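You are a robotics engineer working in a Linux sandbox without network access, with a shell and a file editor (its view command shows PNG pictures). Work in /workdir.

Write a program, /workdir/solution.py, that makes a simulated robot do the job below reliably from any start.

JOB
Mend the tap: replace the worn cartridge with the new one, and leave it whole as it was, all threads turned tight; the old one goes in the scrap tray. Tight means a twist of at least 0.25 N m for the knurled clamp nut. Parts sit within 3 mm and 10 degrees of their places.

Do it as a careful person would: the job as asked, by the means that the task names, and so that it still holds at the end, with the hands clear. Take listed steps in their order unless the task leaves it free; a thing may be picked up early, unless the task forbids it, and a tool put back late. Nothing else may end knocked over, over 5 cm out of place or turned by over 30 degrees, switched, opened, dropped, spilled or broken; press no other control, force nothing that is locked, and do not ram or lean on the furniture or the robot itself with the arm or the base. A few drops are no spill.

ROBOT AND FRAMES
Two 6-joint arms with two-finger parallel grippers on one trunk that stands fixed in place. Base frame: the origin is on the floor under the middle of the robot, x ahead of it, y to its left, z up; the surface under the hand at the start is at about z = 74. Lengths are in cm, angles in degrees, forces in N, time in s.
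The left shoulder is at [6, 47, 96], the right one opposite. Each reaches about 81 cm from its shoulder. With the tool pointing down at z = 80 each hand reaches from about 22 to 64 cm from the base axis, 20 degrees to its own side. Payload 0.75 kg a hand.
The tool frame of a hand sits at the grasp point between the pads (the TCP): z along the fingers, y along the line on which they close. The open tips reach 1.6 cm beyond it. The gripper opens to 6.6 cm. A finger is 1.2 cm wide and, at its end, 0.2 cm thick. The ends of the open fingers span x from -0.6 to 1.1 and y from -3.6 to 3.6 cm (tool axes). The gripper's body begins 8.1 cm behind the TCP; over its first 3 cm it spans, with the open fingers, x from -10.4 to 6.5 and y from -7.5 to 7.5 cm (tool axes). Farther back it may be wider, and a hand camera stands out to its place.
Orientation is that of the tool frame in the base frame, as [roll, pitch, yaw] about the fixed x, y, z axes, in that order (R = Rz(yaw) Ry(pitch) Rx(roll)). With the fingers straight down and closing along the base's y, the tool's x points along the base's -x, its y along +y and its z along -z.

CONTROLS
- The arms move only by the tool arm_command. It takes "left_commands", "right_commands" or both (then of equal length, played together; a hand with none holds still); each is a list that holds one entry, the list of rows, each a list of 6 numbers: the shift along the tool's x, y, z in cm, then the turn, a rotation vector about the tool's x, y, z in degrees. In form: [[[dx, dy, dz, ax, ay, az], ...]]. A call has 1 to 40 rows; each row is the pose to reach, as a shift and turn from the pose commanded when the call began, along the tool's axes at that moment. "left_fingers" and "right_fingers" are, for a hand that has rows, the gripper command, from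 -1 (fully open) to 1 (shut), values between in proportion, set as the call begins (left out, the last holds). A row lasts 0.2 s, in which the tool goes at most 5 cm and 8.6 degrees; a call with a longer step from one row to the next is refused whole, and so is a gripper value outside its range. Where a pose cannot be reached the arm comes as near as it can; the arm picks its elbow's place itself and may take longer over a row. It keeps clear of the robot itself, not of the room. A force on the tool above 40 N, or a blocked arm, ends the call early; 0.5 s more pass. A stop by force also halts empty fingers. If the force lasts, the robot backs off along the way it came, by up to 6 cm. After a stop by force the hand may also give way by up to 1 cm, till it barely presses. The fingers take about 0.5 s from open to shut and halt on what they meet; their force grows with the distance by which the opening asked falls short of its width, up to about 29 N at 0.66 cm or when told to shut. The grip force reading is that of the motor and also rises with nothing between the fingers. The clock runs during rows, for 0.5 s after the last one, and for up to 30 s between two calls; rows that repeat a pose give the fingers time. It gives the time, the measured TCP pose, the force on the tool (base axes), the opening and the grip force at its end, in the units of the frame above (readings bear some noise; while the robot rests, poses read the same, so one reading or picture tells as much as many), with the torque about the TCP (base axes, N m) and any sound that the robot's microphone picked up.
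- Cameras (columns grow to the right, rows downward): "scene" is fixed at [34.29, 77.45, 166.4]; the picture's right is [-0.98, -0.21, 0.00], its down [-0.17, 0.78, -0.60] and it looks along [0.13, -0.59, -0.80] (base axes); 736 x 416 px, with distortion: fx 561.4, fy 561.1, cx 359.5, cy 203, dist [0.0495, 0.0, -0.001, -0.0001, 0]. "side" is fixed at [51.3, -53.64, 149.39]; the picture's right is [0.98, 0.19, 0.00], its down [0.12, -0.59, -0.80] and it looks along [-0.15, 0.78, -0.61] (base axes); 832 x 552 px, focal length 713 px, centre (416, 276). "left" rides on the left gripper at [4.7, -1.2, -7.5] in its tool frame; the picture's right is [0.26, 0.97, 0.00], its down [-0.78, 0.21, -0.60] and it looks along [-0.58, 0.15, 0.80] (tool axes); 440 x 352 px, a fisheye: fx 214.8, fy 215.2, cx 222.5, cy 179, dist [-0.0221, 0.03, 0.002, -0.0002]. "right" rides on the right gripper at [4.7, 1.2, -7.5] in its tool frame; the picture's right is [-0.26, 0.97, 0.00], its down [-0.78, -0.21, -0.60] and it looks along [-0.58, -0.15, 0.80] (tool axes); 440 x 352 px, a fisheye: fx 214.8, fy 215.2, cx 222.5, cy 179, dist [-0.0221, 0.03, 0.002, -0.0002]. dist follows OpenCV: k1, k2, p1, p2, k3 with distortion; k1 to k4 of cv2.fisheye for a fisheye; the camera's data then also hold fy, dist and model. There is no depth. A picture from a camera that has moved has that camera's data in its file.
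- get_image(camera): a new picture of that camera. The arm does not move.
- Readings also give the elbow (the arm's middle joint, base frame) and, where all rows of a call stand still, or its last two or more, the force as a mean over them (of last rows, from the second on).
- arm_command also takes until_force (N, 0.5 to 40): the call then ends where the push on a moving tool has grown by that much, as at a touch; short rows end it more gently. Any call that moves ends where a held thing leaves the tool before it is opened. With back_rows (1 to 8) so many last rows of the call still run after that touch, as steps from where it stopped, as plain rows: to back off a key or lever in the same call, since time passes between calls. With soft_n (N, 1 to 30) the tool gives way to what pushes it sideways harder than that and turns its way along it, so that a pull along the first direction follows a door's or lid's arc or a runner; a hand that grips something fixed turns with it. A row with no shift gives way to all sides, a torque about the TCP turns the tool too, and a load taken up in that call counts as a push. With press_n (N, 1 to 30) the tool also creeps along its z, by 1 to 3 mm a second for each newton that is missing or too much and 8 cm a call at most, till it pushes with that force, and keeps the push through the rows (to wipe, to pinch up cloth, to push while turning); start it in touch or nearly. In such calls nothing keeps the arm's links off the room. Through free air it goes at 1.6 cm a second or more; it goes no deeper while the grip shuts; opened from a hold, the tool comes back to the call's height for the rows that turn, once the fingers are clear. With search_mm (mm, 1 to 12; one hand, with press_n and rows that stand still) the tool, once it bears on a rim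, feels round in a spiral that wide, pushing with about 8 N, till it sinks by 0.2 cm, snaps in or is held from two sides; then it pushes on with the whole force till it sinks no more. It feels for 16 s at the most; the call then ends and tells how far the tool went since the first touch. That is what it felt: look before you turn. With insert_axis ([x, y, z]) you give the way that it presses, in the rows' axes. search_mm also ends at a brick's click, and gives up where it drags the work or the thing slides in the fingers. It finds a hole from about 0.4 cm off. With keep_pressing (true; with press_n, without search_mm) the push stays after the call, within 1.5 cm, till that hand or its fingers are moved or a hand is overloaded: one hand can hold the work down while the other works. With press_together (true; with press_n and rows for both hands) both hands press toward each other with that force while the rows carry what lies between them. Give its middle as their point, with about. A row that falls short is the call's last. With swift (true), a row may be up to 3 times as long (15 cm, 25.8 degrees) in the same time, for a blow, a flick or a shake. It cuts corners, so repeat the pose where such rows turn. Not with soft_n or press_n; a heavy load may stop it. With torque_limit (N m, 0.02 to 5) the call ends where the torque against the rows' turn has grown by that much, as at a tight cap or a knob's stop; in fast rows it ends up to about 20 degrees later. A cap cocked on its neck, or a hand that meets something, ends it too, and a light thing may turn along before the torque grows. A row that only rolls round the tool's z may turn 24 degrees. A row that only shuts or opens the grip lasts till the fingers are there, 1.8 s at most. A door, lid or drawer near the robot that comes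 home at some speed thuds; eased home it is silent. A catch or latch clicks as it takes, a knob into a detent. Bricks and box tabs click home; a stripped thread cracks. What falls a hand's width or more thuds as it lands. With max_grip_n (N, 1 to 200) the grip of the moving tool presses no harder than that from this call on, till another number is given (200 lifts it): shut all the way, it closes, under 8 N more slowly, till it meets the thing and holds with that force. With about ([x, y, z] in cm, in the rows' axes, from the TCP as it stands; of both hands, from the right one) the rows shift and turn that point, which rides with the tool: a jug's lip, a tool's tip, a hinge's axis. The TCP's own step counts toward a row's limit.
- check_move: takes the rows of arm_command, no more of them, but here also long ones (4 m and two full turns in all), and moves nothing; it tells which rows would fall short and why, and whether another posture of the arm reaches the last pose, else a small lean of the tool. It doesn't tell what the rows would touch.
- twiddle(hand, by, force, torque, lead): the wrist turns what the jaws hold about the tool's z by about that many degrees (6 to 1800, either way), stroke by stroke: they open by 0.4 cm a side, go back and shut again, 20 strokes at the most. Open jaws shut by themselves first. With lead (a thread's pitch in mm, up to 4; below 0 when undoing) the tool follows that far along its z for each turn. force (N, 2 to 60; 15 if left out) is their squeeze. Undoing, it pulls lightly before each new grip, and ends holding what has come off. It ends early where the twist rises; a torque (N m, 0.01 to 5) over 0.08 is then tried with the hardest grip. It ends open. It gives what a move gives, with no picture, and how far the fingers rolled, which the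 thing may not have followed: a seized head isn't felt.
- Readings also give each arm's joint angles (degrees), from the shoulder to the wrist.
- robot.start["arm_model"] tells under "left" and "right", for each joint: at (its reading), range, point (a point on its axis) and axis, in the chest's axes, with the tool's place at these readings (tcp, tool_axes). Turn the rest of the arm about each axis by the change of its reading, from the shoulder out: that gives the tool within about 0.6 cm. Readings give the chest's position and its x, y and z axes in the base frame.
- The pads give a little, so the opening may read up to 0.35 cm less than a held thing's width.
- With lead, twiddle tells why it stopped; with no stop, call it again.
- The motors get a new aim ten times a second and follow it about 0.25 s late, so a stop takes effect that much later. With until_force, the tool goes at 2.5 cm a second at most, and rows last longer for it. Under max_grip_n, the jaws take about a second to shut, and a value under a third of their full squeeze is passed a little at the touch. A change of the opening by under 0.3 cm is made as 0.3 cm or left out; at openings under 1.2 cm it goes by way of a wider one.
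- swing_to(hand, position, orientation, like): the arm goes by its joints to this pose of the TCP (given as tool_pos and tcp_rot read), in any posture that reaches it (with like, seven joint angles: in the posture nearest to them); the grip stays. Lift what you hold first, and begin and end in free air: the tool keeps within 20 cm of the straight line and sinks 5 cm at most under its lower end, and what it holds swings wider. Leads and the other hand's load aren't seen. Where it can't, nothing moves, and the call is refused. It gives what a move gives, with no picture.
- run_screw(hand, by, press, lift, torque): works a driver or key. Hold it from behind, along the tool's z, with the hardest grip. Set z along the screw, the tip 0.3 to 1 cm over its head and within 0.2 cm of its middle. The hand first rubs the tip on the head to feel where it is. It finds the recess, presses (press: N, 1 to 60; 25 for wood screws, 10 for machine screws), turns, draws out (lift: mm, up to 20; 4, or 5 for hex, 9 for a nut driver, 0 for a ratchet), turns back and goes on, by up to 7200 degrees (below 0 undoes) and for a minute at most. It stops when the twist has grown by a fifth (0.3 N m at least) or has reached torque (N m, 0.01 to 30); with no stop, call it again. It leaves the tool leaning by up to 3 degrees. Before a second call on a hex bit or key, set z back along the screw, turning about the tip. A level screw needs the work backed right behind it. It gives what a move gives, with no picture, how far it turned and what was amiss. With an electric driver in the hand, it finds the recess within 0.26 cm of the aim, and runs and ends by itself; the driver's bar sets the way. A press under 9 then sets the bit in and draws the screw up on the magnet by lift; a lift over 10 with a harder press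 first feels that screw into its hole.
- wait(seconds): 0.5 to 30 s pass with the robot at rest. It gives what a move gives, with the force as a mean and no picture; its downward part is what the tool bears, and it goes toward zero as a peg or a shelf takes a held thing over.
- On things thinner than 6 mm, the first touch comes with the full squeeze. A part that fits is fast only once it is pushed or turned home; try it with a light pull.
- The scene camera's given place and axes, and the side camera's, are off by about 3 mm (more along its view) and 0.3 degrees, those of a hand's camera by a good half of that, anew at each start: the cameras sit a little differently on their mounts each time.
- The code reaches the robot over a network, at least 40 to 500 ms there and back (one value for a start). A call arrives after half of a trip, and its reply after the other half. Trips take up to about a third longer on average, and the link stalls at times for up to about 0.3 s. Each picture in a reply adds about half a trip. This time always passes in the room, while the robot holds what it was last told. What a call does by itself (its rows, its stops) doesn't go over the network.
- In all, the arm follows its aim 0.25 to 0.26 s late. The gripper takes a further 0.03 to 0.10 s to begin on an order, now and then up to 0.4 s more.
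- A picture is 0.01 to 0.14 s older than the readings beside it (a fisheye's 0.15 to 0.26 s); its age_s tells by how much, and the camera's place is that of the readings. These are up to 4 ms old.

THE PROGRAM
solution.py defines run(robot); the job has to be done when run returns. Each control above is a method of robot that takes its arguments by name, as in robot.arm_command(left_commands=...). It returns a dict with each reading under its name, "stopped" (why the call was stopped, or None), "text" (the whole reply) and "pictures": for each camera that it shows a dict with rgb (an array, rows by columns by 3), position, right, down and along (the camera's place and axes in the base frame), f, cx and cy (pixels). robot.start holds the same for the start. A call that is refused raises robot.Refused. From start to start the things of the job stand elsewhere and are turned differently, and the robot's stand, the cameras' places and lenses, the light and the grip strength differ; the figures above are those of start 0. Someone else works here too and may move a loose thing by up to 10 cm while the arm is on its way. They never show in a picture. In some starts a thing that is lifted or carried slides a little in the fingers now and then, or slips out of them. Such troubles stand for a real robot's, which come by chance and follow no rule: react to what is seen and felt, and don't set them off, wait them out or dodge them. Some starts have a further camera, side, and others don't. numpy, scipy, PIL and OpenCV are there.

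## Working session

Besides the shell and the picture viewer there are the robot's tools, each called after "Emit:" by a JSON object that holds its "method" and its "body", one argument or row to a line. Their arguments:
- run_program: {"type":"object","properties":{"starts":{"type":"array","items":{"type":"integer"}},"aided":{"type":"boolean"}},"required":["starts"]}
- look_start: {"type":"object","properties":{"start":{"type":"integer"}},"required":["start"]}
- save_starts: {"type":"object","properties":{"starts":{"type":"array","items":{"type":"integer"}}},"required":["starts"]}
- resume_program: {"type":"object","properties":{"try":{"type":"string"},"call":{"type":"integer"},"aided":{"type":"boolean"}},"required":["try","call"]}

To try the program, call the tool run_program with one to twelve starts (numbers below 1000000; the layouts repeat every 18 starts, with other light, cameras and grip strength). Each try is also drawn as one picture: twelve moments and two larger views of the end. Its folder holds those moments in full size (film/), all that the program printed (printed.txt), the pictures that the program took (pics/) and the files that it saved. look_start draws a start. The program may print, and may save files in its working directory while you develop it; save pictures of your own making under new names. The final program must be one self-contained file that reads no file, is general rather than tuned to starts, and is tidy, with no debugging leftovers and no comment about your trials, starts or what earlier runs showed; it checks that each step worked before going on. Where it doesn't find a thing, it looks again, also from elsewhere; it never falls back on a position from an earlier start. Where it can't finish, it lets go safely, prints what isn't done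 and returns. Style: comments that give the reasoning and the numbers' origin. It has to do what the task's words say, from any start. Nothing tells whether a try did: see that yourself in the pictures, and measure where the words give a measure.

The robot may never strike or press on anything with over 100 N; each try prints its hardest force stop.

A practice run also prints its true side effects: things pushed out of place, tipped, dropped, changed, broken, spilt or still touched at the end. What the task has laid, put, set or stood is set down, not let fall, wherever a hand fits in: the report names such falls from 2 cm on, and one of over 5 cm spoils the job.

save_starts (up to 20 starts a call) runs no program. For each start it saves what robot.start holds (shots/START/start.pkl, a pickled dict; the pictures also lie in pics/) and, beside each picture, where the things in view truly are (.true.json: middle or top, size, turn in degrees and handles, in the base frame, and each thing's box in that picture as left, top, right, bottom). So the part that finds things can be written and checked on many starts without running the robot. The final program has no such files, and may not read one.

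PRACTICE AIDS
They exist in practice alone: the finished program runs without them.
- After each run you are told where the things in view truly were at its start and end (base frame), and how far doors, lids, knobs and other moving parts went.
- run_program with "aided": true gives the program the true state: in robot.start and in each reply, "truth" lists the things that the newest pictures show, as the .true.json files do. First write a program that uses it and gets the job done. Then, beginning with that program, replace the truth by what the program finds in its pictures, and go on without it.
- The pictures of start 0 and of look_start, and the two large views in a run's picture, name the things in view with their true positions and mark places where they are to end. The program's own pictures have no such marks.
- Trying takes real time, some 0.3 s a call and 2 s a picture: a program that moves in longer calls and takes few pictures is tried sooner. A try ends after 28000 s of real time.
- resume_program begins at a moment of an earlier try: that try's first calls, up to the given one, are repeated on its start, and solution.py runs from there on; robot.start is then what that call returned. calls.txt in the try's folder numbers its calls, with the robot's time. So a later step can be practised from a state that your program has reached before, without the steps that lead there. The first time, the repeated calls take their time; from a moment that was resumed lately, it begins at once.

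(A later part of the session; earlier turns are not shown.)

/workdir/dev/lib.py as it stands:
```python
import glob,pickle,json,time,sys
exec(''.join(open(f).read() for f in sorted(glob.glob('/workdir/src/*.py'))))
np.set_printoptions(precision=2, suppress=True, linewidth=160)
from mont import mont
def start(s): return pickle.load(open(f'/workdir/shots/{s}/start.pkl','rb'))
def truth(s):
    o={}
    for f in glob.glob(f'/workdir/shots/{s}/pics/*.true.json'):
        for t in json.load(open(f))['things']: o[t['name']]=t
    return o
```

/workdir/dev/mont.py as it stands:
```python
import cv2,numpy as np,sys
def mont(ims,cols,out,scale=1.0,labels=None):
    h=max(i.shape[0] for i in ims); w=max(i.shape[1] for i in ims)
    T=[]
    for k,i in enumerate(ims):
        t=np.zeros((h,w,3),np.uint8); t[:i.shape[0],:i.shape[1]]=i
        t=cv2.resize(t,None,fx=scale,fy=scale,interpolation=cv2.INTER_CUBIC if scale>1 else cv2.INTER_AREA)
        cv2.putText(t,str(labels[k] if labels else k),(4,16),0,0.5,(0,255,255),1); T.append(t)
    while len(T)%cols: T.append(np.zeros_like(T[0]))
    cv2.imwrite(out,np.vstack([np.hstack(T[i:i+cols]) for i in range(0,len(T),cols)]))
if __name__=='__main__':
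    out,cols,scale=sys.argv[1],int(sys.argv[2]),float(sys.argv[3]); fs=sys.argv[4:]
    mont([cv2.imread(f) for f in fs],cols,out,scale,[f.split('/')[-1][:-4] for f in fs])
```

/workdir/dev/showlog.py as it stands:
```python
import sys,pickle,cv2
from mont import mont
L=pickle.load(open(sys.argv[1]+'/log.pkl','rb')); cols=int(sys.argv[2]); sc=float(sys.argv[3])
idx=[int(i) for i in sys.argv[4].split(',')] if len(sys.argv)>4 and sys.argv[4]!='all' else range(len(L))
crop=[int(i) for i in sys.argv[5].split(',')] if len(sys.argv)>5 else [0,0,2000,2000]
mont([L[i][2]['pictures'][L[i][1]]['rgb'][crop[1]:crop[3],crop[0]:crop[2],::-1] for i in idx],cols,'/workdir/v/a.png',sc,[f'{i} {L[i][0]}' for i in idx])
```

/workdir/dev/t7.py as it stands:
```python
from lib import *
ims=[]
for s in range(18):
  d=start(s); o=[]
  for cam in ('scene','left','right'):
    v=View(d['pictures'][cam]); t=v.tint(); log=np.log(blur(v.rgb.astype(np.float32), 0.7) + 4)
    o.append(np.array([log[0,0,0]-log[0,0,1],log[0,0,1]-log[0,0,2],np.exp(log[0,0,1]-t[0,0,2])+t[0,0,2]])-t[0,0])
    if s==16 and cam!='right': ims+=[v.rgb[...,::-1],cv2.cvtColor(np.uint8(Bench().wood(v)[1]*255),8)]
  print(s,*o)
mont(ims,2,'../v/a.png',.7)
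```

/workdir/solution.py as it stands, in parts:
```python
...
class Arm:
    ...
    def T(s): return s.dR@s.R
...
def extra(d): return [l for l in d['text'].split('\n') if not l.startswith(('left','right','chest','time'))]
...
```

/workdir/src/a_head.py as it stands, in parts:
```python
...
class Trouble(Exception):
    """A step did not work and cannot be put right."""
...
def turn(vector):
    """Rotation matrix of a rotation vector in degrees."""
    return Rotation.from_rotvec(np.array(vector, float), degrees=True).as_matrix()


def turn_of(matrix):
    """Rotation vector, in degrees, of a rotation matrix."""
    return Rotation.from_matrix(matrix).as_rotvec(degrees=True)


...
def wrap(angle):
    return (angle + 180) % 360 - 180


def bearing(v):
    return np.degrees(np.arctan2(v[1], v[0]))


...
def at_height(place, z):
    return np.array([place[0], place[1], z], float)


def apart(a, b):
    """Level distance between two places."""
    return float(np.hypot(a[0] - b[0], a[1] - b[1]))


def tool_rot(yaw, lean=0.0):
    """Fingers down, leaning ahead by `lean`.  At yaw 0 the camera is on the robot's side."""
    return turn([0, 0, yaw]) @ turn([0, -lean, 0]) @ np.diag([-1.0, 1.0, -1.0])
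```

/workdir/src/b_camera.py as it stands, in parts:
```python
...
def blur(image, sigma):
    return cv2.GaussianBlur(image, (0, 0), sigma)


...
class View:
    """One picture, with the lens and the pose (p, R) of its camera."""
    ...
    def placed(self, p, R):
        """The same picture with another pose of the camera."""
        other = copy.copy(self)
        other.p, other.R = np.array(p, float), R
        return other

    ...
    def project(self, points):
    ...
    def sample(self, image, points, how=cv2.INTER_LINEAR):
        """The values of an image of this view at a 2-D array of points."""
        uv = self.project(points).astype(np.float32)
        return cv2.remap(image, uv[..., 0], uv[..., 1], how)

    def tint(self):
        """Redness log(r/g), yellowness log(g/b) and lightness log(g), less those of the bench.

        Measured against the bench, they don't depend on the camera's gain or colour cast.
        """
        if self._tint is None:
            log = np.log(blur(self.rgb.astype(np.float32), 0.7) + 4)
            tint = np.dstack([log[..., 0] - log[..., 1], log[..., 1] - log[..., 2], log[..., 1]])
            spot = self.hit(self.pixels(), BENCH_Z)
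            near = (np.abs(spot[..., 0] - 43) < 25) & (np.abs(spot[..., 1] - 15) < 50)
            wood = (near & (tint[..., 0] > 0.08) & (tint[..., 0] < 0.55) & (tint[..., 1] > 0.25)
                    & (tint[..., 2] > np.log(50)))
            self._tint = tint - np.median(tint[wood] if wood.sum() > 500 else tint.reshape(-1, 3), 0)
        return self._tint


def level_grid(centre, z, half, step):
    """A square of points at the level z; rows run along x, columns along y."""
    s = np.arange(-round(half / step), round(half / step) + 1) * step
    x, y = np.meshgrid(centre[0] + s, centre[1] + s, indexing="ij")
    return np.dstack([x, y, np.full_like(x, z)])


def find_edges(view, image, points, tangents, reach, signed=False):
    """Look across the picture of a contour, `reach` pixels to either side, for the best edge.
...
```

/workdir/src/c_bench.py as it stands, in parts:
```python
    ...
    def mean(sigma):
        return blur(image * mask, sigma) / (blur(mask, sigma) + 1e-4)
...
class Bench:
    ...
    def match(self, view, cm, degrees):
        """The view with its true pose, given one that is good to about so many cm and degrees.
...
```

View /workdir/v/a.png

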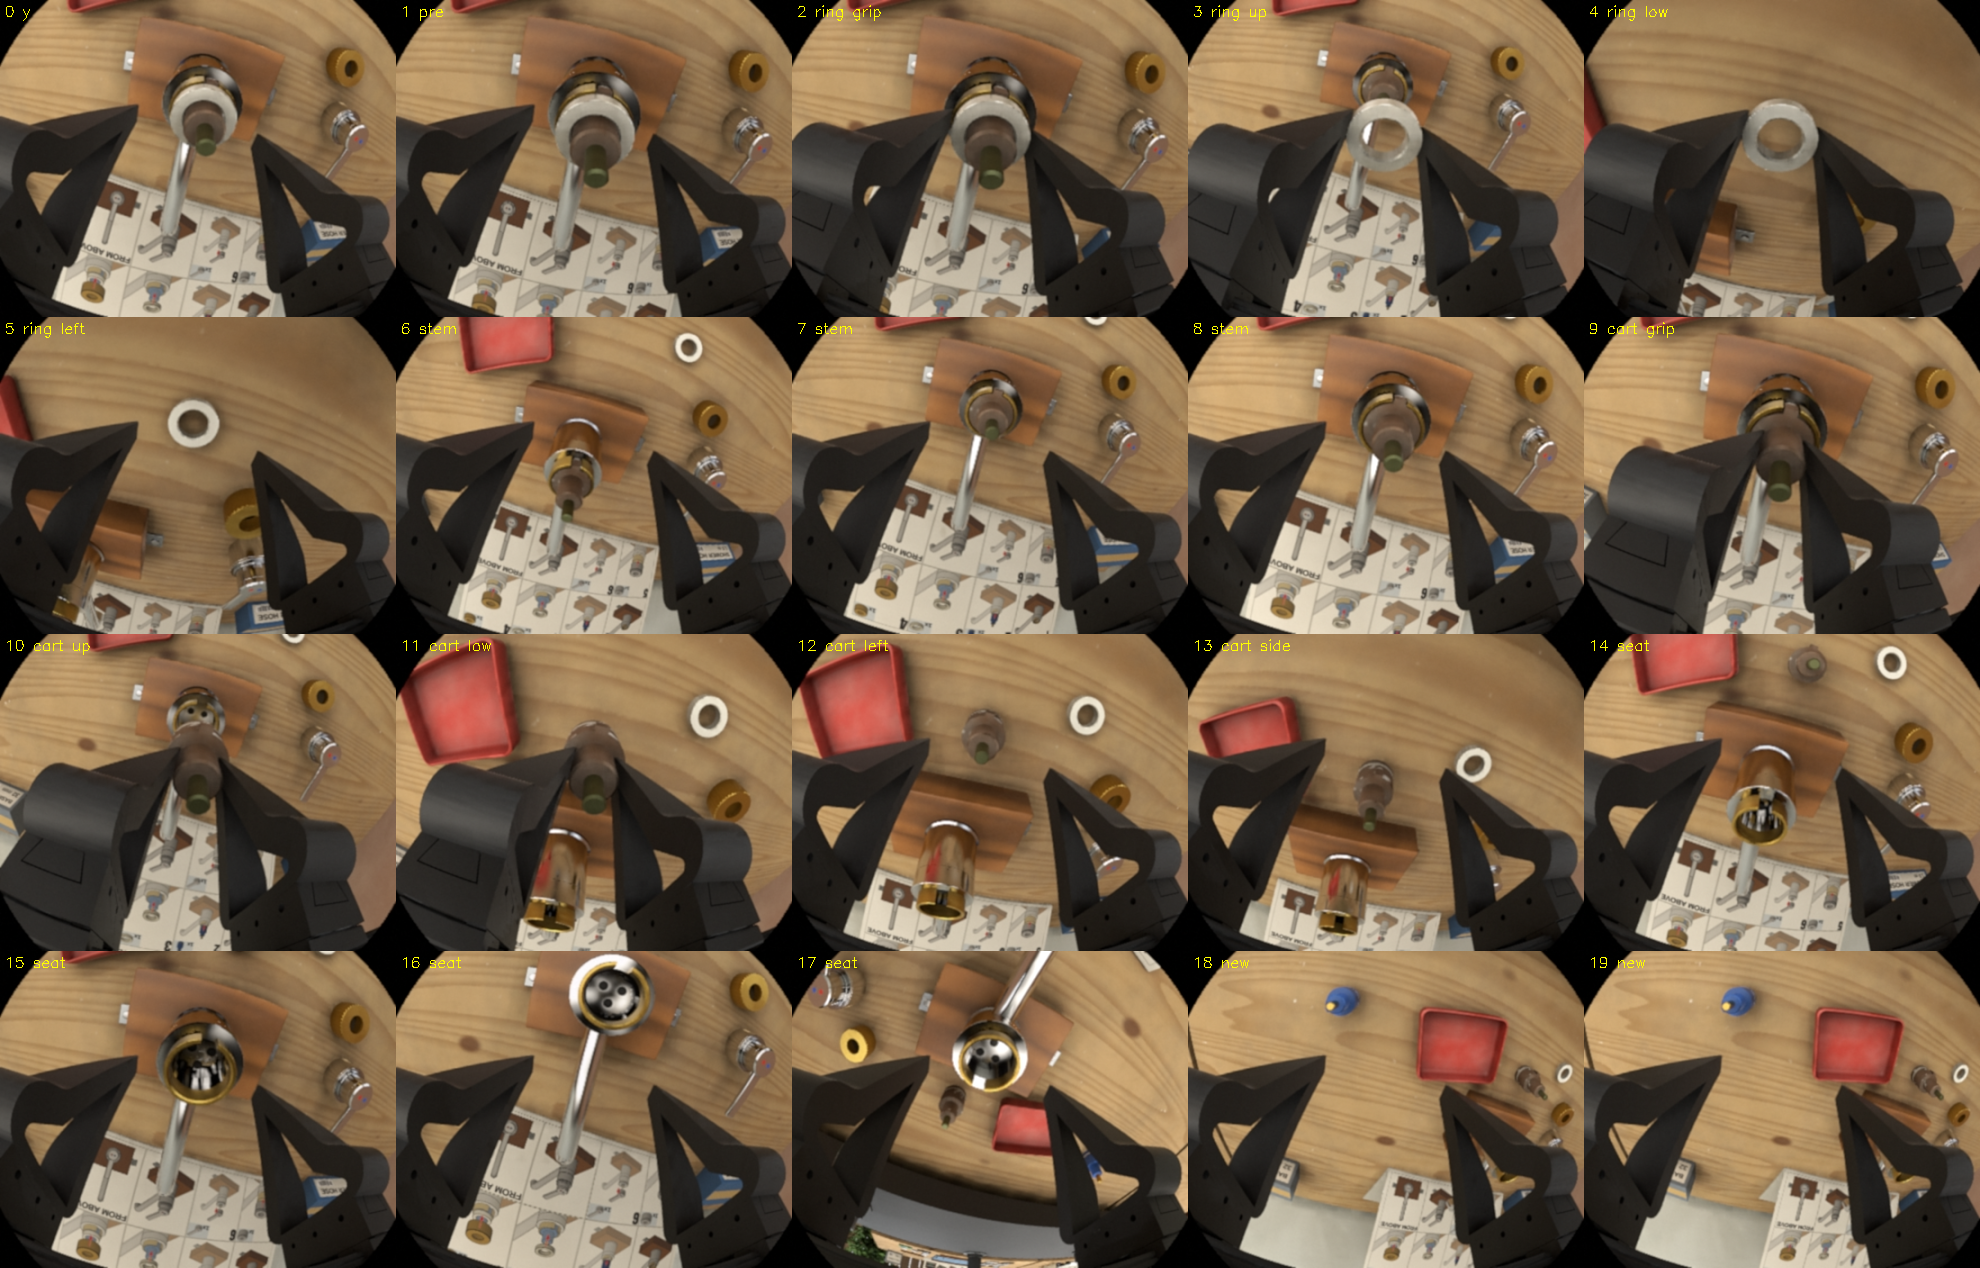

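```bash
cd /workdir; python3 - <<'E'
import re
s=open('src/b_camera.py').read()
old=s[s.index("            wood = (near & (tint[..., 0] > 0.08)"):s.index("        return self._tint")]
new='''            warm = tint[near & (tint[..., 0] > 0.03) & (tint[..., 1] > 0.1) & (tint[..., 2] > np.log(50))]
            if len(warm) < 500:
                warm = tint.reshape(-1, 3)
            # The bench has the commonest of the warm colours.
            counts, reds, yellows = np.histogram2d(warm[:, 0], warm[:, 1], 50)
            i, j = np.unravel_index(blur(counts, 1.5).argmax(), counts.shape)
            wood = warm[np.hypot(warm[:, 0] - reds[i], (warm[:, 1] - yellows[j]) / 2) < 0.08]
            self._tint = tint - np.median(wood if len(wood) else warm, 0)
'''
s=s.replace(old,new)
open('src/b_camera.py','w').write(s)
E
cd dev; python3 t7.py; python3 - <<'E'
from lib import *
for s in range(18):
    t=truth(s); o=[s]
    tap=np.array(t['chrome shroud']['centre'][:2]); o.append(tap)
    for n in('new cartridge','scrap tray'):
        c=np.array(t[n]['centre'][:2]); o+=[n[:3],c,'L%.0f R%.0f'%(apart(c,(6,47)),apart(c,(6,-47))),'tap %.0f'%apart(c,tap)]
    o.append('ct %.0f'%apart(t['new cartridge']['centre'],t['scrap tray']['centre']))
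    if 'leaflet' in t: o+=[t['leaflet'][k] for k in('centre','size','yaw')]
    print(*o)
E
```

```text
0 [  0.24   0.39 119.18] [  0.22   0.37 131.95] [  0.19   0.38 148.46]
1 [  0.24   0.41 144.34] [  0.23   0.41 150.47] [  0.18   0.38 150.16]
2 [  0.19   0.34 146.5 ] [  0.19   0.34 148.19] [  0.16   0.35 160.51]
3 [  0.25   0.39 123.36] [  0.26   0.39 153.06] [  0.23   0.37 149.65]
4 [  0.16   0.28 118.2 ] [  0.19   0.31 118.31] [  0.17   0.3  137.8 ]
5 [  0.21   0.33 109.45] [  0.22   0.34 138.12] [  0.22   0.35 140.44]
6 [  0.2    0.36 164.05] [  0.26   0.4  173.46] [  0.21   0.36 180.35]
7 [  0.22   0.34 120.75] [  0.2    0.3  174.89] [  0.24   0.36 137.91]
8 [  0.23   0.3  106.99] [  0.22   0.31 147.81] [  0.19   0.3  143.04]
9 [  0.24   0.4  114.21] [  0.22   0.39 138.03] [  0.21   0.38 157.83]
10 [  0.22   0.37 129.59] [  0.18   0.35 144.21] [  0.21   0.35 154.65]
11 [  0.21   0.33 112.98] [  0.17   0.31 150.68] [  0.22   0.35 130.82]
12 [  0.27   0.42 110.74] [  0.25   0.43 130.48] [  0.24   0.4  132.6 ]
13 [  0.2    0.38 138.53] [  0.21   0.38 147.85] [  0.18   0.37 164.52]
14 [  0.18   0.32 114.43] [  0.17   0.31 113.02] [  0.14   0.3  155.7 ]
15 [  0.18   0.29 131.31] [  0.18   0.29 146.95] [  0.21   0.33 130.93]
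16 [ 0.19  0.28 99.26] [  0.11   0.19 133.77] [  0.16   0.26 131.39]
17 [  0.14   0.26 105.28] [  0.14   0.29 108.1 ] [  0.16   0.31 132.41]
0 [49. 25.] new [35.6 -4.1] L59 R52 tap 32 scr [37.2 12.4] L47 R67 tap 17 ct 17
1 [54. 20.] new [45.5  9.1] L55 R69 tap 14 scr [46.9 -8.2] L69 R56 tap 29 ct 17
2 [49. 25.] new [37.   0.7] L56 R57 tap 27 scr [47.9 -2.5] L65 R61 tap 28 ct 11
3 [49. 20.] new [60.7  5.8] L68 R76 tap 18 scr [41.4 -5.4] L63 R55 tap 27 ct 22
4 [49. 15.] new [39.7 -3.1] L60 R55 tap 20 scr [52.  -6.2] L70 R61 tap 21 ct 13
5 [49. 15.] new [58.1 -3.1] L72 R68 tap 20 scr [ 52.5 -20.4] L82 R54 tap 36 ct 18
6 [49. 25.] new [54.3  4.8] L64 R71 tap 21 scr [45.3 -6.5] L66 R56 tap 32 ct 14
7 [49. 15.] new [47.9 -4.9] L67 R59 tap 20 scr [ 51.  -17.6] L79 R54 tap 33 ct 13Traceback (most recent call last):
  File "<stdin>", line 6, in <module>
KeyError: 'scrap tray'
```

```bash
cd /workdir/dev; python3 - <<'E'
from lib import *
for s in range(18):
    t=truth(s); o=[s]
    tap=np.array(t['chrome shroud']['centre'][:2]); o.append(tap)
    for n in('new cartridge','scrap tray'):
        if n not in t: o.append('no '+n); continue
        c=np.array(t[n]['centre'][:2]); o+=[n[:3],c,'L%.0f R%.0f'%(apart(c,(6,47)),apart(c,(6,-47))),'tap %.0f'%apart(c,tap)]
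    if 'leaflet' in t: o+=[t['leaflet'][k] for k in('centre','size','yaw')]
    print(*o)
ims=[]
for s in range(18):
    v=View(start(s)['pictures']['scene']); g=level_grid([50,15],74,45,.25)
    ims.append(v.sample(v.rgb,g)[::-1,::-1,::-1].copy())
mont(ims,6,'../v/a.png',.9)
E
```

```text
0 [49. 25.] new [35.6 -4.1] L59 R52 tap 32 scr [37.2 12.4] L47 R67 tap 17
1 [54. 20.] new [45.5  9.1] L55 R69 tap 14 scr [46.9 -8.2] L69 R56 tap 29
2 [49. 25.] new [37.   0.7] L56 R57 tap 27 scr [47.9 -2.5] L65 R61 tap 28
3 [49. 20.] new [60.7  5.8] L68 R76 tap 18 scr [41.4 -5.4] L63 R55 tap 27
4 [49. 15.] new [39.7 -3.1] L60 R55 tap 20 scr [52.  -6.2] L70 R61 tap 21
5 [49. 15.] new [58.1 -3.1] L72 R68 tap 20 scr [ 52.5 -20.4] L82 R54 tap 36
6 [49. 25.] new [54.3  4.8] L64 R71 tap 21 scr [45.3 -6.5] L66 R56 tap 32
7 [49. 15.] new [47.9 -4.9] L67 R59 tap 20 scr [ 51.  -17.6] L79 R54 tap 33
8 [49. 15.] new [35.1 -2.9] L58 R53 tap 23 no scrap tray
9 [49. 15.] new [ 46.9 -19.4] L78 R49 tap 34 scr [49.6 -5.9] L69 R60 tap 21
10 [49. 15.] new [55.1 -5.8] L72 R64 tap 22 scr [ 54.4 -19. ] L82 R56 tap 34
11 [49. 25.] new [58.3 11.7] L63 R79 tap 16 scr [47.  -2.1] L64 R61 tap 27
12 [49. 25.] new [35.8 -1. ] L56 R55 tap 29 scr [53.5  7.1] L62 R72 tap 18
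13 [49. 25.] new [41.4  0. ] L59 R59 tap 26 scr [54.1  2. ] L66 R69 tap 24
14 [49. 20.] new [42.   5.2] L55 R63 tap 16 scr [56.3  1.4] L68 R70 tap 20
15 [54. 25.] new [40.1  6. ] L53 R63 tap 24 scr [52.1  4. ] L63 R69 tap 21
16 [49. 15.] new [37.7  3.1] L54 R59 tap 16 scr [54.5 -9.6] L75 R61 tap 25
17 [49. 15.] new [34.9 -3.4] L58 R52 tap 23 scr [53.8 -3.5] L70 R65 tap 19
```

View /workdir/v/a.png

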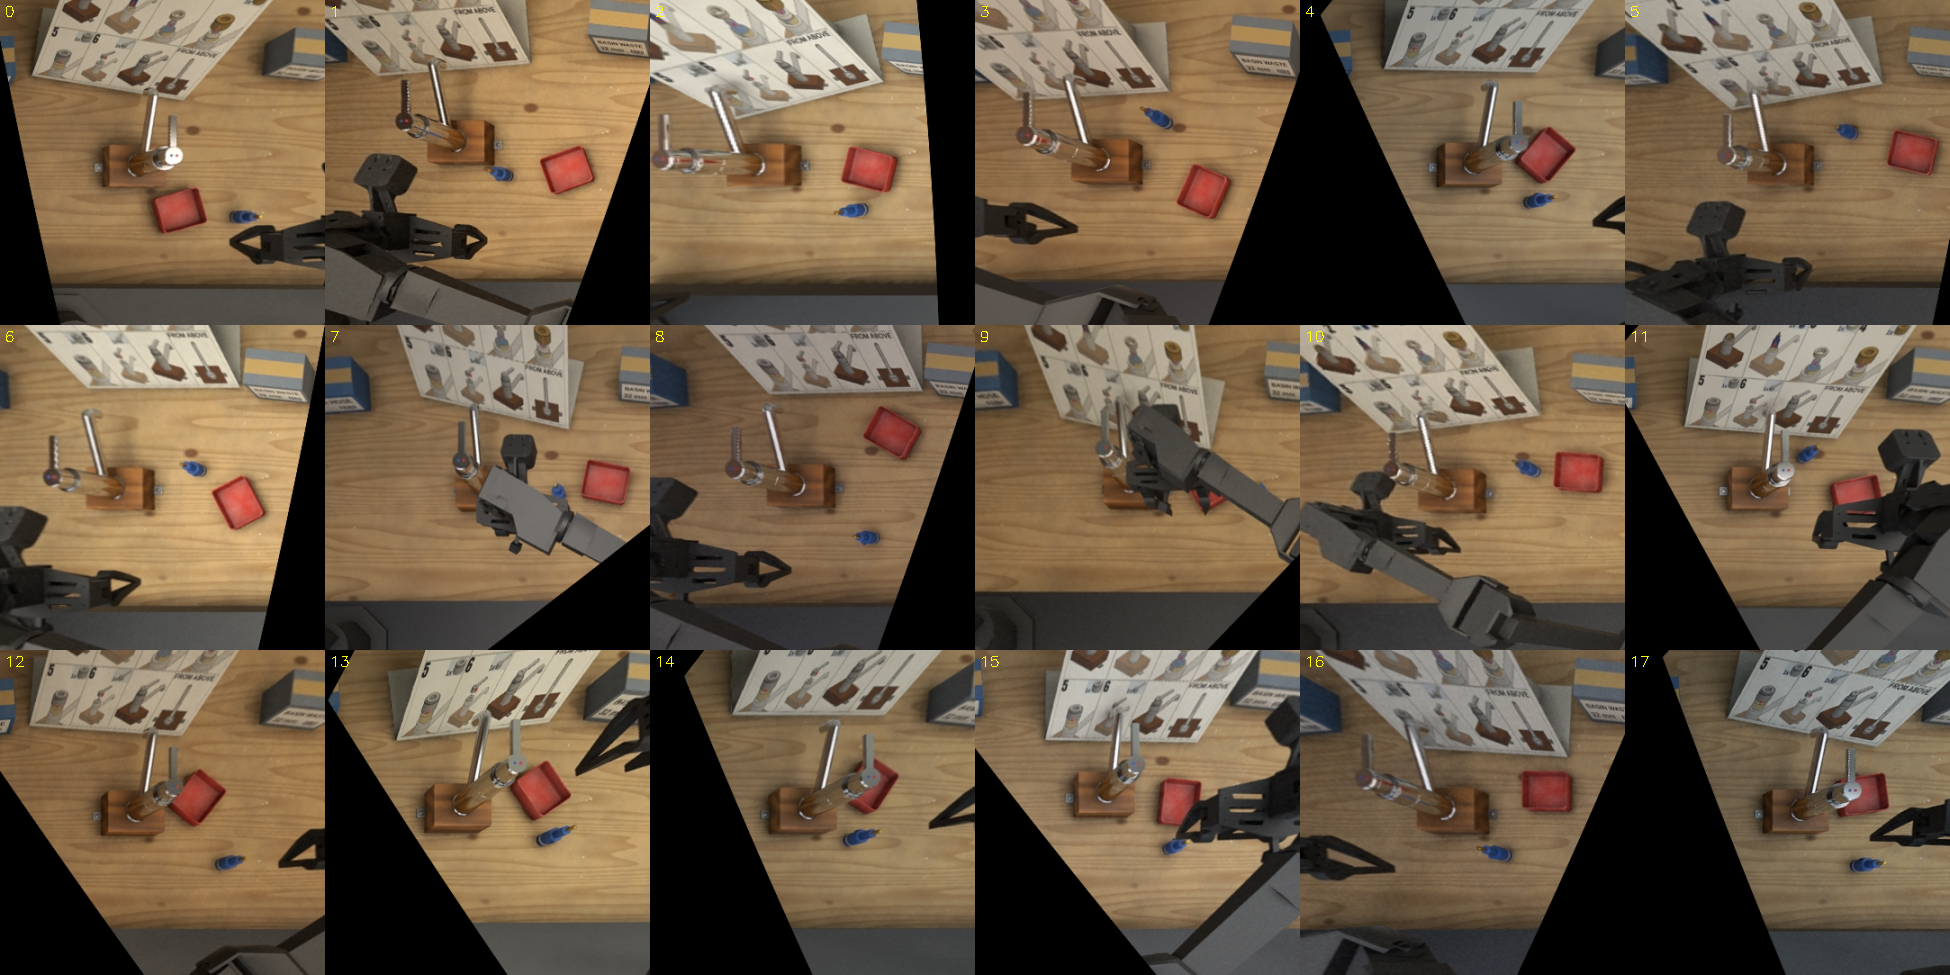

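```bash
cd /workdir; cat > src/d_hand.py <<'E'


# ---------------------------------------------------------------------------------------------
# A hand
# ---------------------------------------------------------------------------------------------

class Hand:
    """One arm with its gripper and camera.  p and R are the tool's true pose."""

    OPEN = 6.6
    TRAVEL_Z = 96.0     # a cartridge hanging from here passes 4 cm over the tap's collar
    # The outline of the +y fingertip, open, as the hand's camera sees it (tool axes).
    FINGERTIP = np.array([[1.04, 4.32, 0.38], [0.91, 3.3, 1.65], [-0.09, 3.27, 1.58], [-0.85, 3.5, -0.51]])

    def __init__(self, robot, side, bench):
        self.robot, self.side, self.bench = robot, side, bench
        self.shoulder = np.array([6.0, 47.0 if side == "left" else -47.0, 96.0])
        self._take(robot.start)
        self.aim_p, self.aim_R = self.read_p, self.read_R       # the commanded pose
        self.shift, self.twist = np.zeros(3), np.eye(3)         # the true pose less the one read
        self.matched_at = None
        view = View(robot.start["pictures"][side])
        self.mount_R = self.read_R.T @ view.R
        self.mount = self._find_mount(view.placed(self.read_R.T @ (view.p - self.read_p), self.mount_R))

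    def _take(self, reply):
        def reading(name):
            return np.array(reply[f"{self.side}_{name}"], float)
        self.read_p = reading("tool_pos")
        self.read_R = Rotation.from_euler("xyz", reading("tcp_rot"), degrees=True).as_matrix()
        self.force, self.moment = reading("contact_force"), reading("moment")
        self.width = float(reading("width"))
        # The last joint's angle, counted like a yaw.
        self.wrist = reading("joint angles")[-1] * (1 if self.side == "left" else -1)
        self.stopped = reply.get("stopped")

    def _find_mount(self, view):
        """The camera's true place on the gripper, from the dark fingertips in its picture."""
        points, tangents = [], []
        for side in (-1, 1):
            corners = self.FINGERTIP * [1, side, 1]
            for a, b in zip(corners, corners[1:]):
                points += [a + t * (b - a) for t in np.linspace(0.15, 0.85, 8)]
                tangents += [side * (a - b)] * 8
        points, tangents = np.array(points), np.array(tangents)
        grey, given = view.rgb.astype(float).mean(2), view.p
        for reach in (10, 5, 3):
            edges, normals, _ = find_edges(view, grey, points, tangents, reach, signed=True)

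            def misfit(p):
                off = ((view.placed(p, view.R).project(points) - edges) * normals).sum(1)
                return np.r_[off, p - given]
            view = view.placed(least_squares(misfit, view.p, loss="cauchy", f_scale=0.5).x, view.R)
        return view.p

    @property
    def p(self):
        return self.read_p + self.shift

    @property
    def R(self):
        return self.twist @ self.read_R

    def azimuth(self, place):
        """The direction in which the arm reaches out for a place: the middle of the wrist's yaw."""
        return bearing(place - self.shoulder)

    def reaches(self, place, R):
        """The wrist lies 20 cm behind the tool point, and gets 60.6 cm from the shoulder."""
        return all(np.linalg.norm(at_height(place, z) - 20 * R[:, 2] - self.shoulder) < 58.5
                   for z in (place[2], self.TRAVEL_Z))

    # -- seeing -------------------------------------------------------------------------------

    def look(self, learn=False):
        """Take a picture, and measure the hand's true pose by it; `learn` adds it to the map."""
        picture = self.robot.get_image(camera=self.side)["pictures"][self.side]
        view = View(picture).placed(self.p + self.R @ self.mount, self.R @ self.mount_R)
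        # The readings' error changes by about 0.3 cm and 1 degree over 10 cm.
        way = 100 if self.matched_at is None else np.linalg.norm(self.read_p - self.matched_at)
        cm, degrees = min(1.5, 0.1 + 0.03 * way), min(3, 0.6 + 0.07 * way)
        found, self.score = self.bench.match(view, cm, degrees)
        if self.score < 0.6 and degrees < 2:
            found, self.score = self.bench.match(view, 0.6, 2)
        if self.score < 0.6:
            return view
        R = found.R @ self.mount_R.T
        self.twist, self.shift = R @ self.read_R.T, found.p - R @ self.mount - self.read_p
        self.matched_at = self.read_p
        if learn and self.score > 0.8:
            self.bench.add(found)
        return found

    # -- moving -------------------------------------------------------------------------------

    def _command(self, rows, **options):
        """Play rows, and keep track of the commanded pose."""
        rows = [[float(v) for v in row] for row in rows]
        self._take(self.robot.arm_command(**{f"{self.side}_commands": [rows]}, **options))
        self.aim_p = self.aim_p + self.aim_R @ rows[-1][:3]
        self.aim_R = self.aim_R @ turn(rows[-1][3:])
        # A stop, or a pose out of reach, makes where the arm got to the commanded pose.
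        if self.stopped or np.linalg.norm(self.aim_p - self.read_p) > 4:
            self.aim_p, self.aim_R = self.read_p, self.read_R

    def nudge(self, shift, rotation=(0, 0, 0), pace=2.5, **options):
        """Shift and turn the commanded pose (base axes), at most `pace` cm a row."""
        row = np.r_[self.aim_R.T @ shift, self.aim_R.T @ rotation]
        count = int(min(39, 1 + 1.58 * max(np.linalg.norm(shift) / pace, np.linalg.norm(rotation) / 8)))
        eased = (1 - np.cos(np.pi * np.arange(1, count + 1) / count)) / 2
        self._command([row * part for part in np.r_[eased, 1]], **options)

    def roll(self, angle, rise=0.0, pace=20, **options):
        """Turn the last joint alone; counter-clockwise from above counts positive."""
        count = int(min(39, np.ceil(abs(angle) / pace)))
        row = np.array([0, 0, -rise, 0, 0, -angle])
        self._command([row * min(1, (i + 1) / count) for i in range(count + 1)], **options)

    def fingers(self, opening, force=200):
        self._command([np.zeros(6)] * 2, max_grip_n=force,
                      **{f"{self.side}_fingers": float(np.clip(1 - 2 * opening / self.OPEN, -1, 1))})

    def move(self, p, R, pace=2.5):
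        """Go straight to a pose through free air, to within the joints' friction (1 to 2 cm)."""
        # A big change of yaw has to go the way round that the wrist's stops allow.
        wrist = wrap(bearing(R[:, 1]) - 90 - self.azimuth(p))
        if abs(wrist - self.wrist) > 100:
            self.roll(np.clip(wrist, -160, 160) - self.wrist)
        self.nudge(p - self.shift - self.aim_p, turn_of(self.twist.T @ R @ self.aim_R.T), pace)
        if self.stopped or np.linalg.norm(p - self.p) > 4:
            raise Trouble(f"the {self.side} arm did not get through")

    def correct(self, p, R, **options):
        """Add the pose's error to the command.  Repeated, this works through the friction."""
        self.nudge(p - self.p, turn_of(self.twist.T @ R @ self.read_R.T), **options)

    def settle(self, p, R, within=0.05):
        for _ in range(8):
            if (apart(p, self.p) < within and abs(p[2] - self.p[2]) < 0.15 + within
                    and np.linalg.norm(turn_of(R @ self.R.T)) < 0.5 + 3 * within):
                return
            self.correct(p, R)

    def lift(self, z):
        """Rise to about this height, unless the hand is there already."""
        if self.p[2] < z - 1:
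            self.nudge(at_height(self.aim_p, z + 1 - self.shift[2]) - self.aim_p)

    def travel(self, p, R):
        """Go over everything to a pose."""
        if apart(p, self.p) > 2 or np.linalg.norm(turn_of(R @ self.R.T)) > 20:
            self.lift(self.TRAVEL_Z)
            self.move(at_height(p, max(p[2], self.TRAVEL_Z)), R)
        self.move(p, R)

    def slide(self, p, R, step=0.3, push=7):
        """Go up or down to p in short steps, each of which corrects the sideways error.

        Gives False if something holds the hand up before it gets there.  The arm yields 1 cm
        to 14 N, so how far the command runs ahead tells the push, better than the force reading.
        """
        way = np.sign(p[2] - self.p[2])
        # The friction takes a lead of up to 0.5 cm on the way down, and of 2.3 cm on the way up.
        most = (2.3 if way > 0 else 0.5) + push / 14
        for _ in range(80):
            left = way * (p[2] - self.p[2])
            if left < 0.05:
                return True
            if way * (self.aim_p[2] - self.read_p[2]) > most or self.stopped:
                return False
            self.correct(at_height(p, self.p[2] + way * min(step, left + 0.03)), R)
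        return False

    def park(self):
        """Out of the other arm's way and of the fixed camera's view."""
        self.travel(np.array([28.0, 1.05 * self.shoulder[1], 104.0]), tool_rot(0))
E
cat > dev/hook.py <<'E'


# ======================= dev only =======================
import pickle, time
np.set_printoptions(precision=2, suppress=True, linewidth=200)
LOG = []
TRUTH = {}
class Spy:
    def __init__(s, robot): s.r = robot; s.start = robot.start; s.Refused = robot.Refused; s.n = 0; s.last = robot.start
    def __getattr__(s, name):
        f = getattr(s.r, name)
        def call(**kw):
            d = f(**kw); s.n += 1; s.last = d
            if 'pictures' in d and d['pictures']:
                s.pic = d
                for t in d.get('truth', []): TRUTH[t['name']] = t
            for l in d['text'].split('\n'):
                if 'sound' in l or 'microphone' in l: print('   SOUND', s.n, l[:200])
            return d
        return call
_look = Hand.look
def look(self, *a, tag='', **k):
    v = _look(self, *a, **k); d = self.robot.pic
    LOG.append(dict(tag=tag, n=self.robot.n, side=self.side, pic=d['pictures'][self.side], truth=d.get('truth'), cp=v.p, cR=v.R, p=self.p, R=self.R, width=self.width, score=self.score, mount=self.mount, mount_R=self.mount_R))
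    if VERBOSE: print('look', len(LOG) - 1, tag, 'n', self.robot.n, '%.2f' % self.score, self.shift, turn_of(self.twist))
    return v
Hand.look = look
VERBOSE = True
def show(h, tag=''):
    print(tag, 'n', h.robot.n, 'p', h.p, 'lead', h.aim_p - h.read_p, 'F', h.force, 'M', h.moment, 'w', h.width, 'j6 %.0f' % h.wrist, (h.stopped or '')[:60])
def brief(*names):
    for t in TRUTH.values():
        if any(n in t['name'] for n in names): print('     T', t['name'], t.get('centre'), t['yaw'], t.get('tilt'), t.get('foot_top_z'))
def save(): pickle.dump(LOG, open('log.pkl', 'wb'))
E
cat > dev/mk.sh <<'E'
#!/bin/bash
# mk.sh extra.py ... : solution.py = src/*.py + extras
cd /workdir/dev; cat ../src/*.py "$@" > ../solution.py; python3 -m py_compile ../solution.py && wc -l ../solution.py
E
cd dev; python3 - <<'E'
from lib import *
class Rb: pass
for s in range(18):
    r=Rb(); r.start=start(s); t=truth(s)
    o=[s]
    for side in('left','right'):
        h=Hand(r,side,None); v=View(r.start['pictures'][side]); o+=[h.mount-h.read_R.T@(v.p-h.read_p),h.read_p,'%.0f %.0f'%(h.wrist,bearing(h.R[:,1])-90-h.azimuth(h.p))]
    print(*o,t['tap lever']['foot_top_z'],t['new cartridge']['size'] if 'new cartridge' in t else '')
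E
```

```text
0 [ 0.05  0.2  -0.  ] [ 31.23  27.87 114.7 ] 37 37 [-0.28 -0.02  0.31] [ 28.75  -2.79 106.3 ] -63 -63 [88.9, 91.5] [3.5, 3.8, 7.3]
1 [-0.08  0.1  -0.09] [ 32.16  26.78 108.86] 38 38 [-0.07  0.16  0.09] [ 28.48  -4.39 106.33] -62 -62 [88.9, 91.5] [3.5, 3.8, 7.3]
2 [ 0.31 -0.05 -0.08] [ 43.57  38.19 106.48] 13 13 [-0.01 -0.12  0.02] [ 28.95  -0.3  106.54] -64 -64 [88.9, 91.5] [3.5, 3.8, 7.3]
3 [-0.32 -0.    0.17] [ 28.94  20.4  111.6 ] 49 49 [-0.16 -0.08  0.11] [ 28.58  -3.71 106.31] -62 -62 [88.9, 91.5] [3.5, 3.8, 7.3]
4 [ 0.07 -0.01  0.08] [ 30.02  18.71 112.71] 49 49 [-0.09  0.    0.02] [ 27.73  -7.77 106.37] -61 -61 [88.9, 91.5] [3.5, 3.8, 7.3]
5 [ 0.11  0.13 -0.26] [ 26.49  11.67 110.13] 60 60 [ 0.24 -0.09  0.02] [ 26.98 -10.24 106.43] -60 -60 [88.9, 91.5] [3.5, 3.8, 7.3]
6 [-0.43  0.24  0.07] [ 30.44  28.8  117.29] 37 37 [ 0.02  0.03 -0.17] [ 28.66  -3.31 106.35] -62 -62 [88.9, 91.5] [3.5, 3.8, 7.3]
7 [0.04 0.21 0.02] [ 30.3   74.02 105.43] -48 -48 [-0.16 -0.17 -0.03] [ 28.09  -6.33 106.35] -61 -61 [88.9, 91.5] [3.5, 3.8, 7.3]
8 [-0.27  0.    0.45] [ 29.18  74.94 105.45] -50 -50 [-0.05 -0.05 -0.34] [ 28.08  -6.64 106.34] -61 -61 [88.9, 91.5] [3.5, 3.8, 7.3]
9 [ 0.12  0.08 -0.23] [ 30.59  73.7  105.45] -47 -47 [-0.13 -0.03  0.26] [ 27.27  -9.47 106.38] -60 -60 [88.9, 91.5] [3.5, 3.8, 7.3]
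10 [-0.07  0.09  0.01] [ 37.7   24.56 106.47] 35 35 [-0.07  0.01  0.09] [ 26.77 -10.81 106.44] -60 -60 [88.9, 91.5] [3.5, 3.8, 7.3]
11 [ 0.16  0.2  -0.01] [ 31.96  26.95 111.94] 38 37 [0.04 0.02 0.18] [ 28.94  -0.34 106.33] -64 -64 [88.9, 91.5] [3.5, 3.8, 7.3]
12 [ 0.14 -0.05 -0.05] [ 27.54  22.25 115.15] 49 49 [ 0.13  0.04 -0.06] [ 28.88  -0.26 106.35] -64 -64 [88.9, 91.5] [3.5, 3.8, 7.3]
13 [0.01 0.46 0.3 ] [ 35.93  30.41 108.89] 29 29 [ 0.06  0.06 -0.39] [ 28.85  -0.96 106.3 ] -63 -63 [88.9, 91.5] [3.5, 3.8, 7.3]
14 [0.16 0.13 0.16] [ 34.04  24.24 106.45] 39 39 [ 0.01  0.13 -0.29] [ 28.71  -2.7  106.32] -62 -63 [88.9, 91.5] [3.5, 3.8, 7.3]
15 [-0.13  0.25  0.34] [ 31.7   27.34 113.2 ] 37 37 [ 0.25  0.14 -0.21] [ 28.51  -4.55 108.56] -62 -62 [88.9, 91.5] [3.5, 3.8, 7.3]
16 [ 0.22  0.12 -0.35] [ 34.82  23.2  106.43] 39 39 [ 0.07  0.3  -0.18] [ 28.08  -6.41 106.33] -61 -61 [88.9, 91.5] [3.5, 3.8, 7.3]
17 [-0.09 -0.   -0.12] [ 35.65  21.83 106.43] 40 40 [0.27 0.1  0.18] [ 27.42  -8.9  106.4 ] -60 -60 [88.9, 91.5] [3.5, 3.8, 7.3]
```

```bash
cd /workdir/dev; cat > t8.py <<'E'
from lib import *
import matplotlib_free if False else None
E
cat > t8.py <<'E'
from lib import *
for s in range(18):
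    d=start(s); t=truth(s); o=[s]
    for cam in('scene','side'):
        v=View(d['pictures'][cam]); T=v.tint()
        c=np.array(t['chrome shroud']['centre'])
        g=level_grid(c,77,4.5,.5); a=v.sample(T,g).reshape(-1,3); o.append(np.median(a,0))
        if 'scrap tray' in t:
            g=level_grid(t['scrap tray']['centre'],74.4,3,.5); o.append(np.median(v.sample(T,g).reshape(-1,3),0))
        g=level_grid(t['new cartridge']['centre'],76.5,.8,.2); o.append(np.median(v.sample(T,g).reshape(-1,3),0))
    print(*o)
E
python3 t8.py; python3 showlog.py ../runs/005_start4 4 1.1 all
```

```text
0 [ 0.13  0.06 -0.52] [ 0.49 -0.23 -0.3 ] [-0.45 -0.72 -0.71] [ 0.2   0.16 -0.5 ] [ 0.63 -0.22 -0.51] [-0.63 -0.86 -0.57]
1 [ 0.2   0.15 -0.59] [ 0.53 -0.22 -0.42] [-0.52 -0.78 -0.64] [ 0.21  0.15 -0.6 ] [ 0.63 -0.2  -0.52] [-0.62 -0.85 -0.72]
2 [ 0.21  0.17 -0.5 ] [ 0.62 -0.21 -0.54] [-0.66 -0.86 -0.63] [ 0.2   0.15 -0.5 ] [ 0.71 -0.18 -0.67] [-0.58 -0.84 -0.79]
3 [ 0.2   0.17 -0.53] [ 0.61 -0.22 -0.47] [-0.63 -0.86 -0.7 ] [ 0.15  0.04 -0.54] [ 0.56 -0.22 -0.38] [-0.2  -0.27  0.1 ]
4 [ 0.15  0.06 -0.59] [ 0.58 -0.21 -0.43] [-0.48 -0.74 -0.75] [ 0.2   0.15 -0.51] [ 0.67 -0.19 -0.57] [-0.62 -0.86 -0.65]
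5 [ 0.18  0.13 -0.52] [ 0.59 -0.23 -0.47] [-0.66 -0.87 -0.65] [ 0.17  0.11 -0.49] [ 0.62 -0.21 -0.5 ] [-0.65 -0.86 -0.5 ]
6 [ 0.2   0.14 -0.6 ] [ 0.59 -0.2  -0.47] [-0.57 -0.85 -0.7 ] [ 0.13  0.   -0.54] [ 0.55 -0.22 -0.39] [-0.58 -0.84 -0.79]
7 [-0.16 -0.29 -0.16] [ 0.51 -0.23 -0.32] [-0.56 -0.83 -0.44] [ 0.2   0.13 -0.56] [ 0.6  -0.22 -0.47] [-0.53 -0.82 -0.8 ]
8 [ 0.17  0.08 -0.47] [-0.59 -0.81 -0.53] [ 0.13  0.   -0.4 ] [-0.5  -0.77 -0.54]
9 [-0.05 -0.18 -0.68] [-0.19 -0.31 -0.6 ] [-0.19 -0.32 -0.3 ] [ 0.19  0.11 -0.54] [ 0.59 -0.22 -0.5 ] [-0.57 -0.8  -0.74]
10 [ 0.19  0.13 -0.51] [ 0.63 -0.22 -0.53] [-0.5  -0.78 -0.62] [ 0.22  0.19 -0.56] [ 0.62 -0.22 -0.53] [-0.62 -0.87 -0.68]
11 [ 0.12  0.02 -0.49] [ 0.48 -0.24 -0.31] [-0.58 -0.82 -0.78] [ 0.19  0.15 -0.52] [ 0.64 -0.21 -0.53] [-0.66 -0.85 -0.62]
12 [ 0.15  0.08 -0.55] [ 0.59 -0.21 -0.44] [-0.56 -0.83 -0.69] [-0.17 -0.29 -0.94] [-0.18 -0.31 -0.36] [-0.61 -0.86 -0.44]
13 [ 0.17  0.06 -0.58] [ 0.63 -0.2  -0.56] [-0.54 -0.81 -0.75] [ 0.19  0.11 -0.57] [ 0.64 -0.22 -0.61] [-0.65 -0.85 -0.76]
14 [ 0.15  0.06 -0.55] [ 0.01 -0.22 -0.29] [-0.59 -0.83 -0.68] [ 0.2   0.13 -0.54] [ 0.67 -0.2  -0.59] [-0.6  -0.82 -0.7 ]
15 [ 0.13  0.03 -0.49] [ 0.57 -0.21 -0.5 ] [-0.57 -0.82 -0.81] [ 0.19  0.15 -0.52] [ 0.67 -0.2  -0.58] [-0.66 -0.87 -0.67]
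16 [ 0.18  0.13 -0.46] [ 0.66 -0.2  -0.53] [-0.67 -0.86 -0.53] [ 0.16  0.07 -0.53] [ 0.58 -0.21 -0.41] [-0.67 -0.85 -0.7 ]
17 [ 0.13  0.05 -0.54] [ 0.4  -0.24 -0.22] [-0.57 -0.79 -0.7 ] [ 0.2   0.16 -0.5 ] [ 0.65 -0.2  -0.54] [-0.65 -0.85 -0.64]
```

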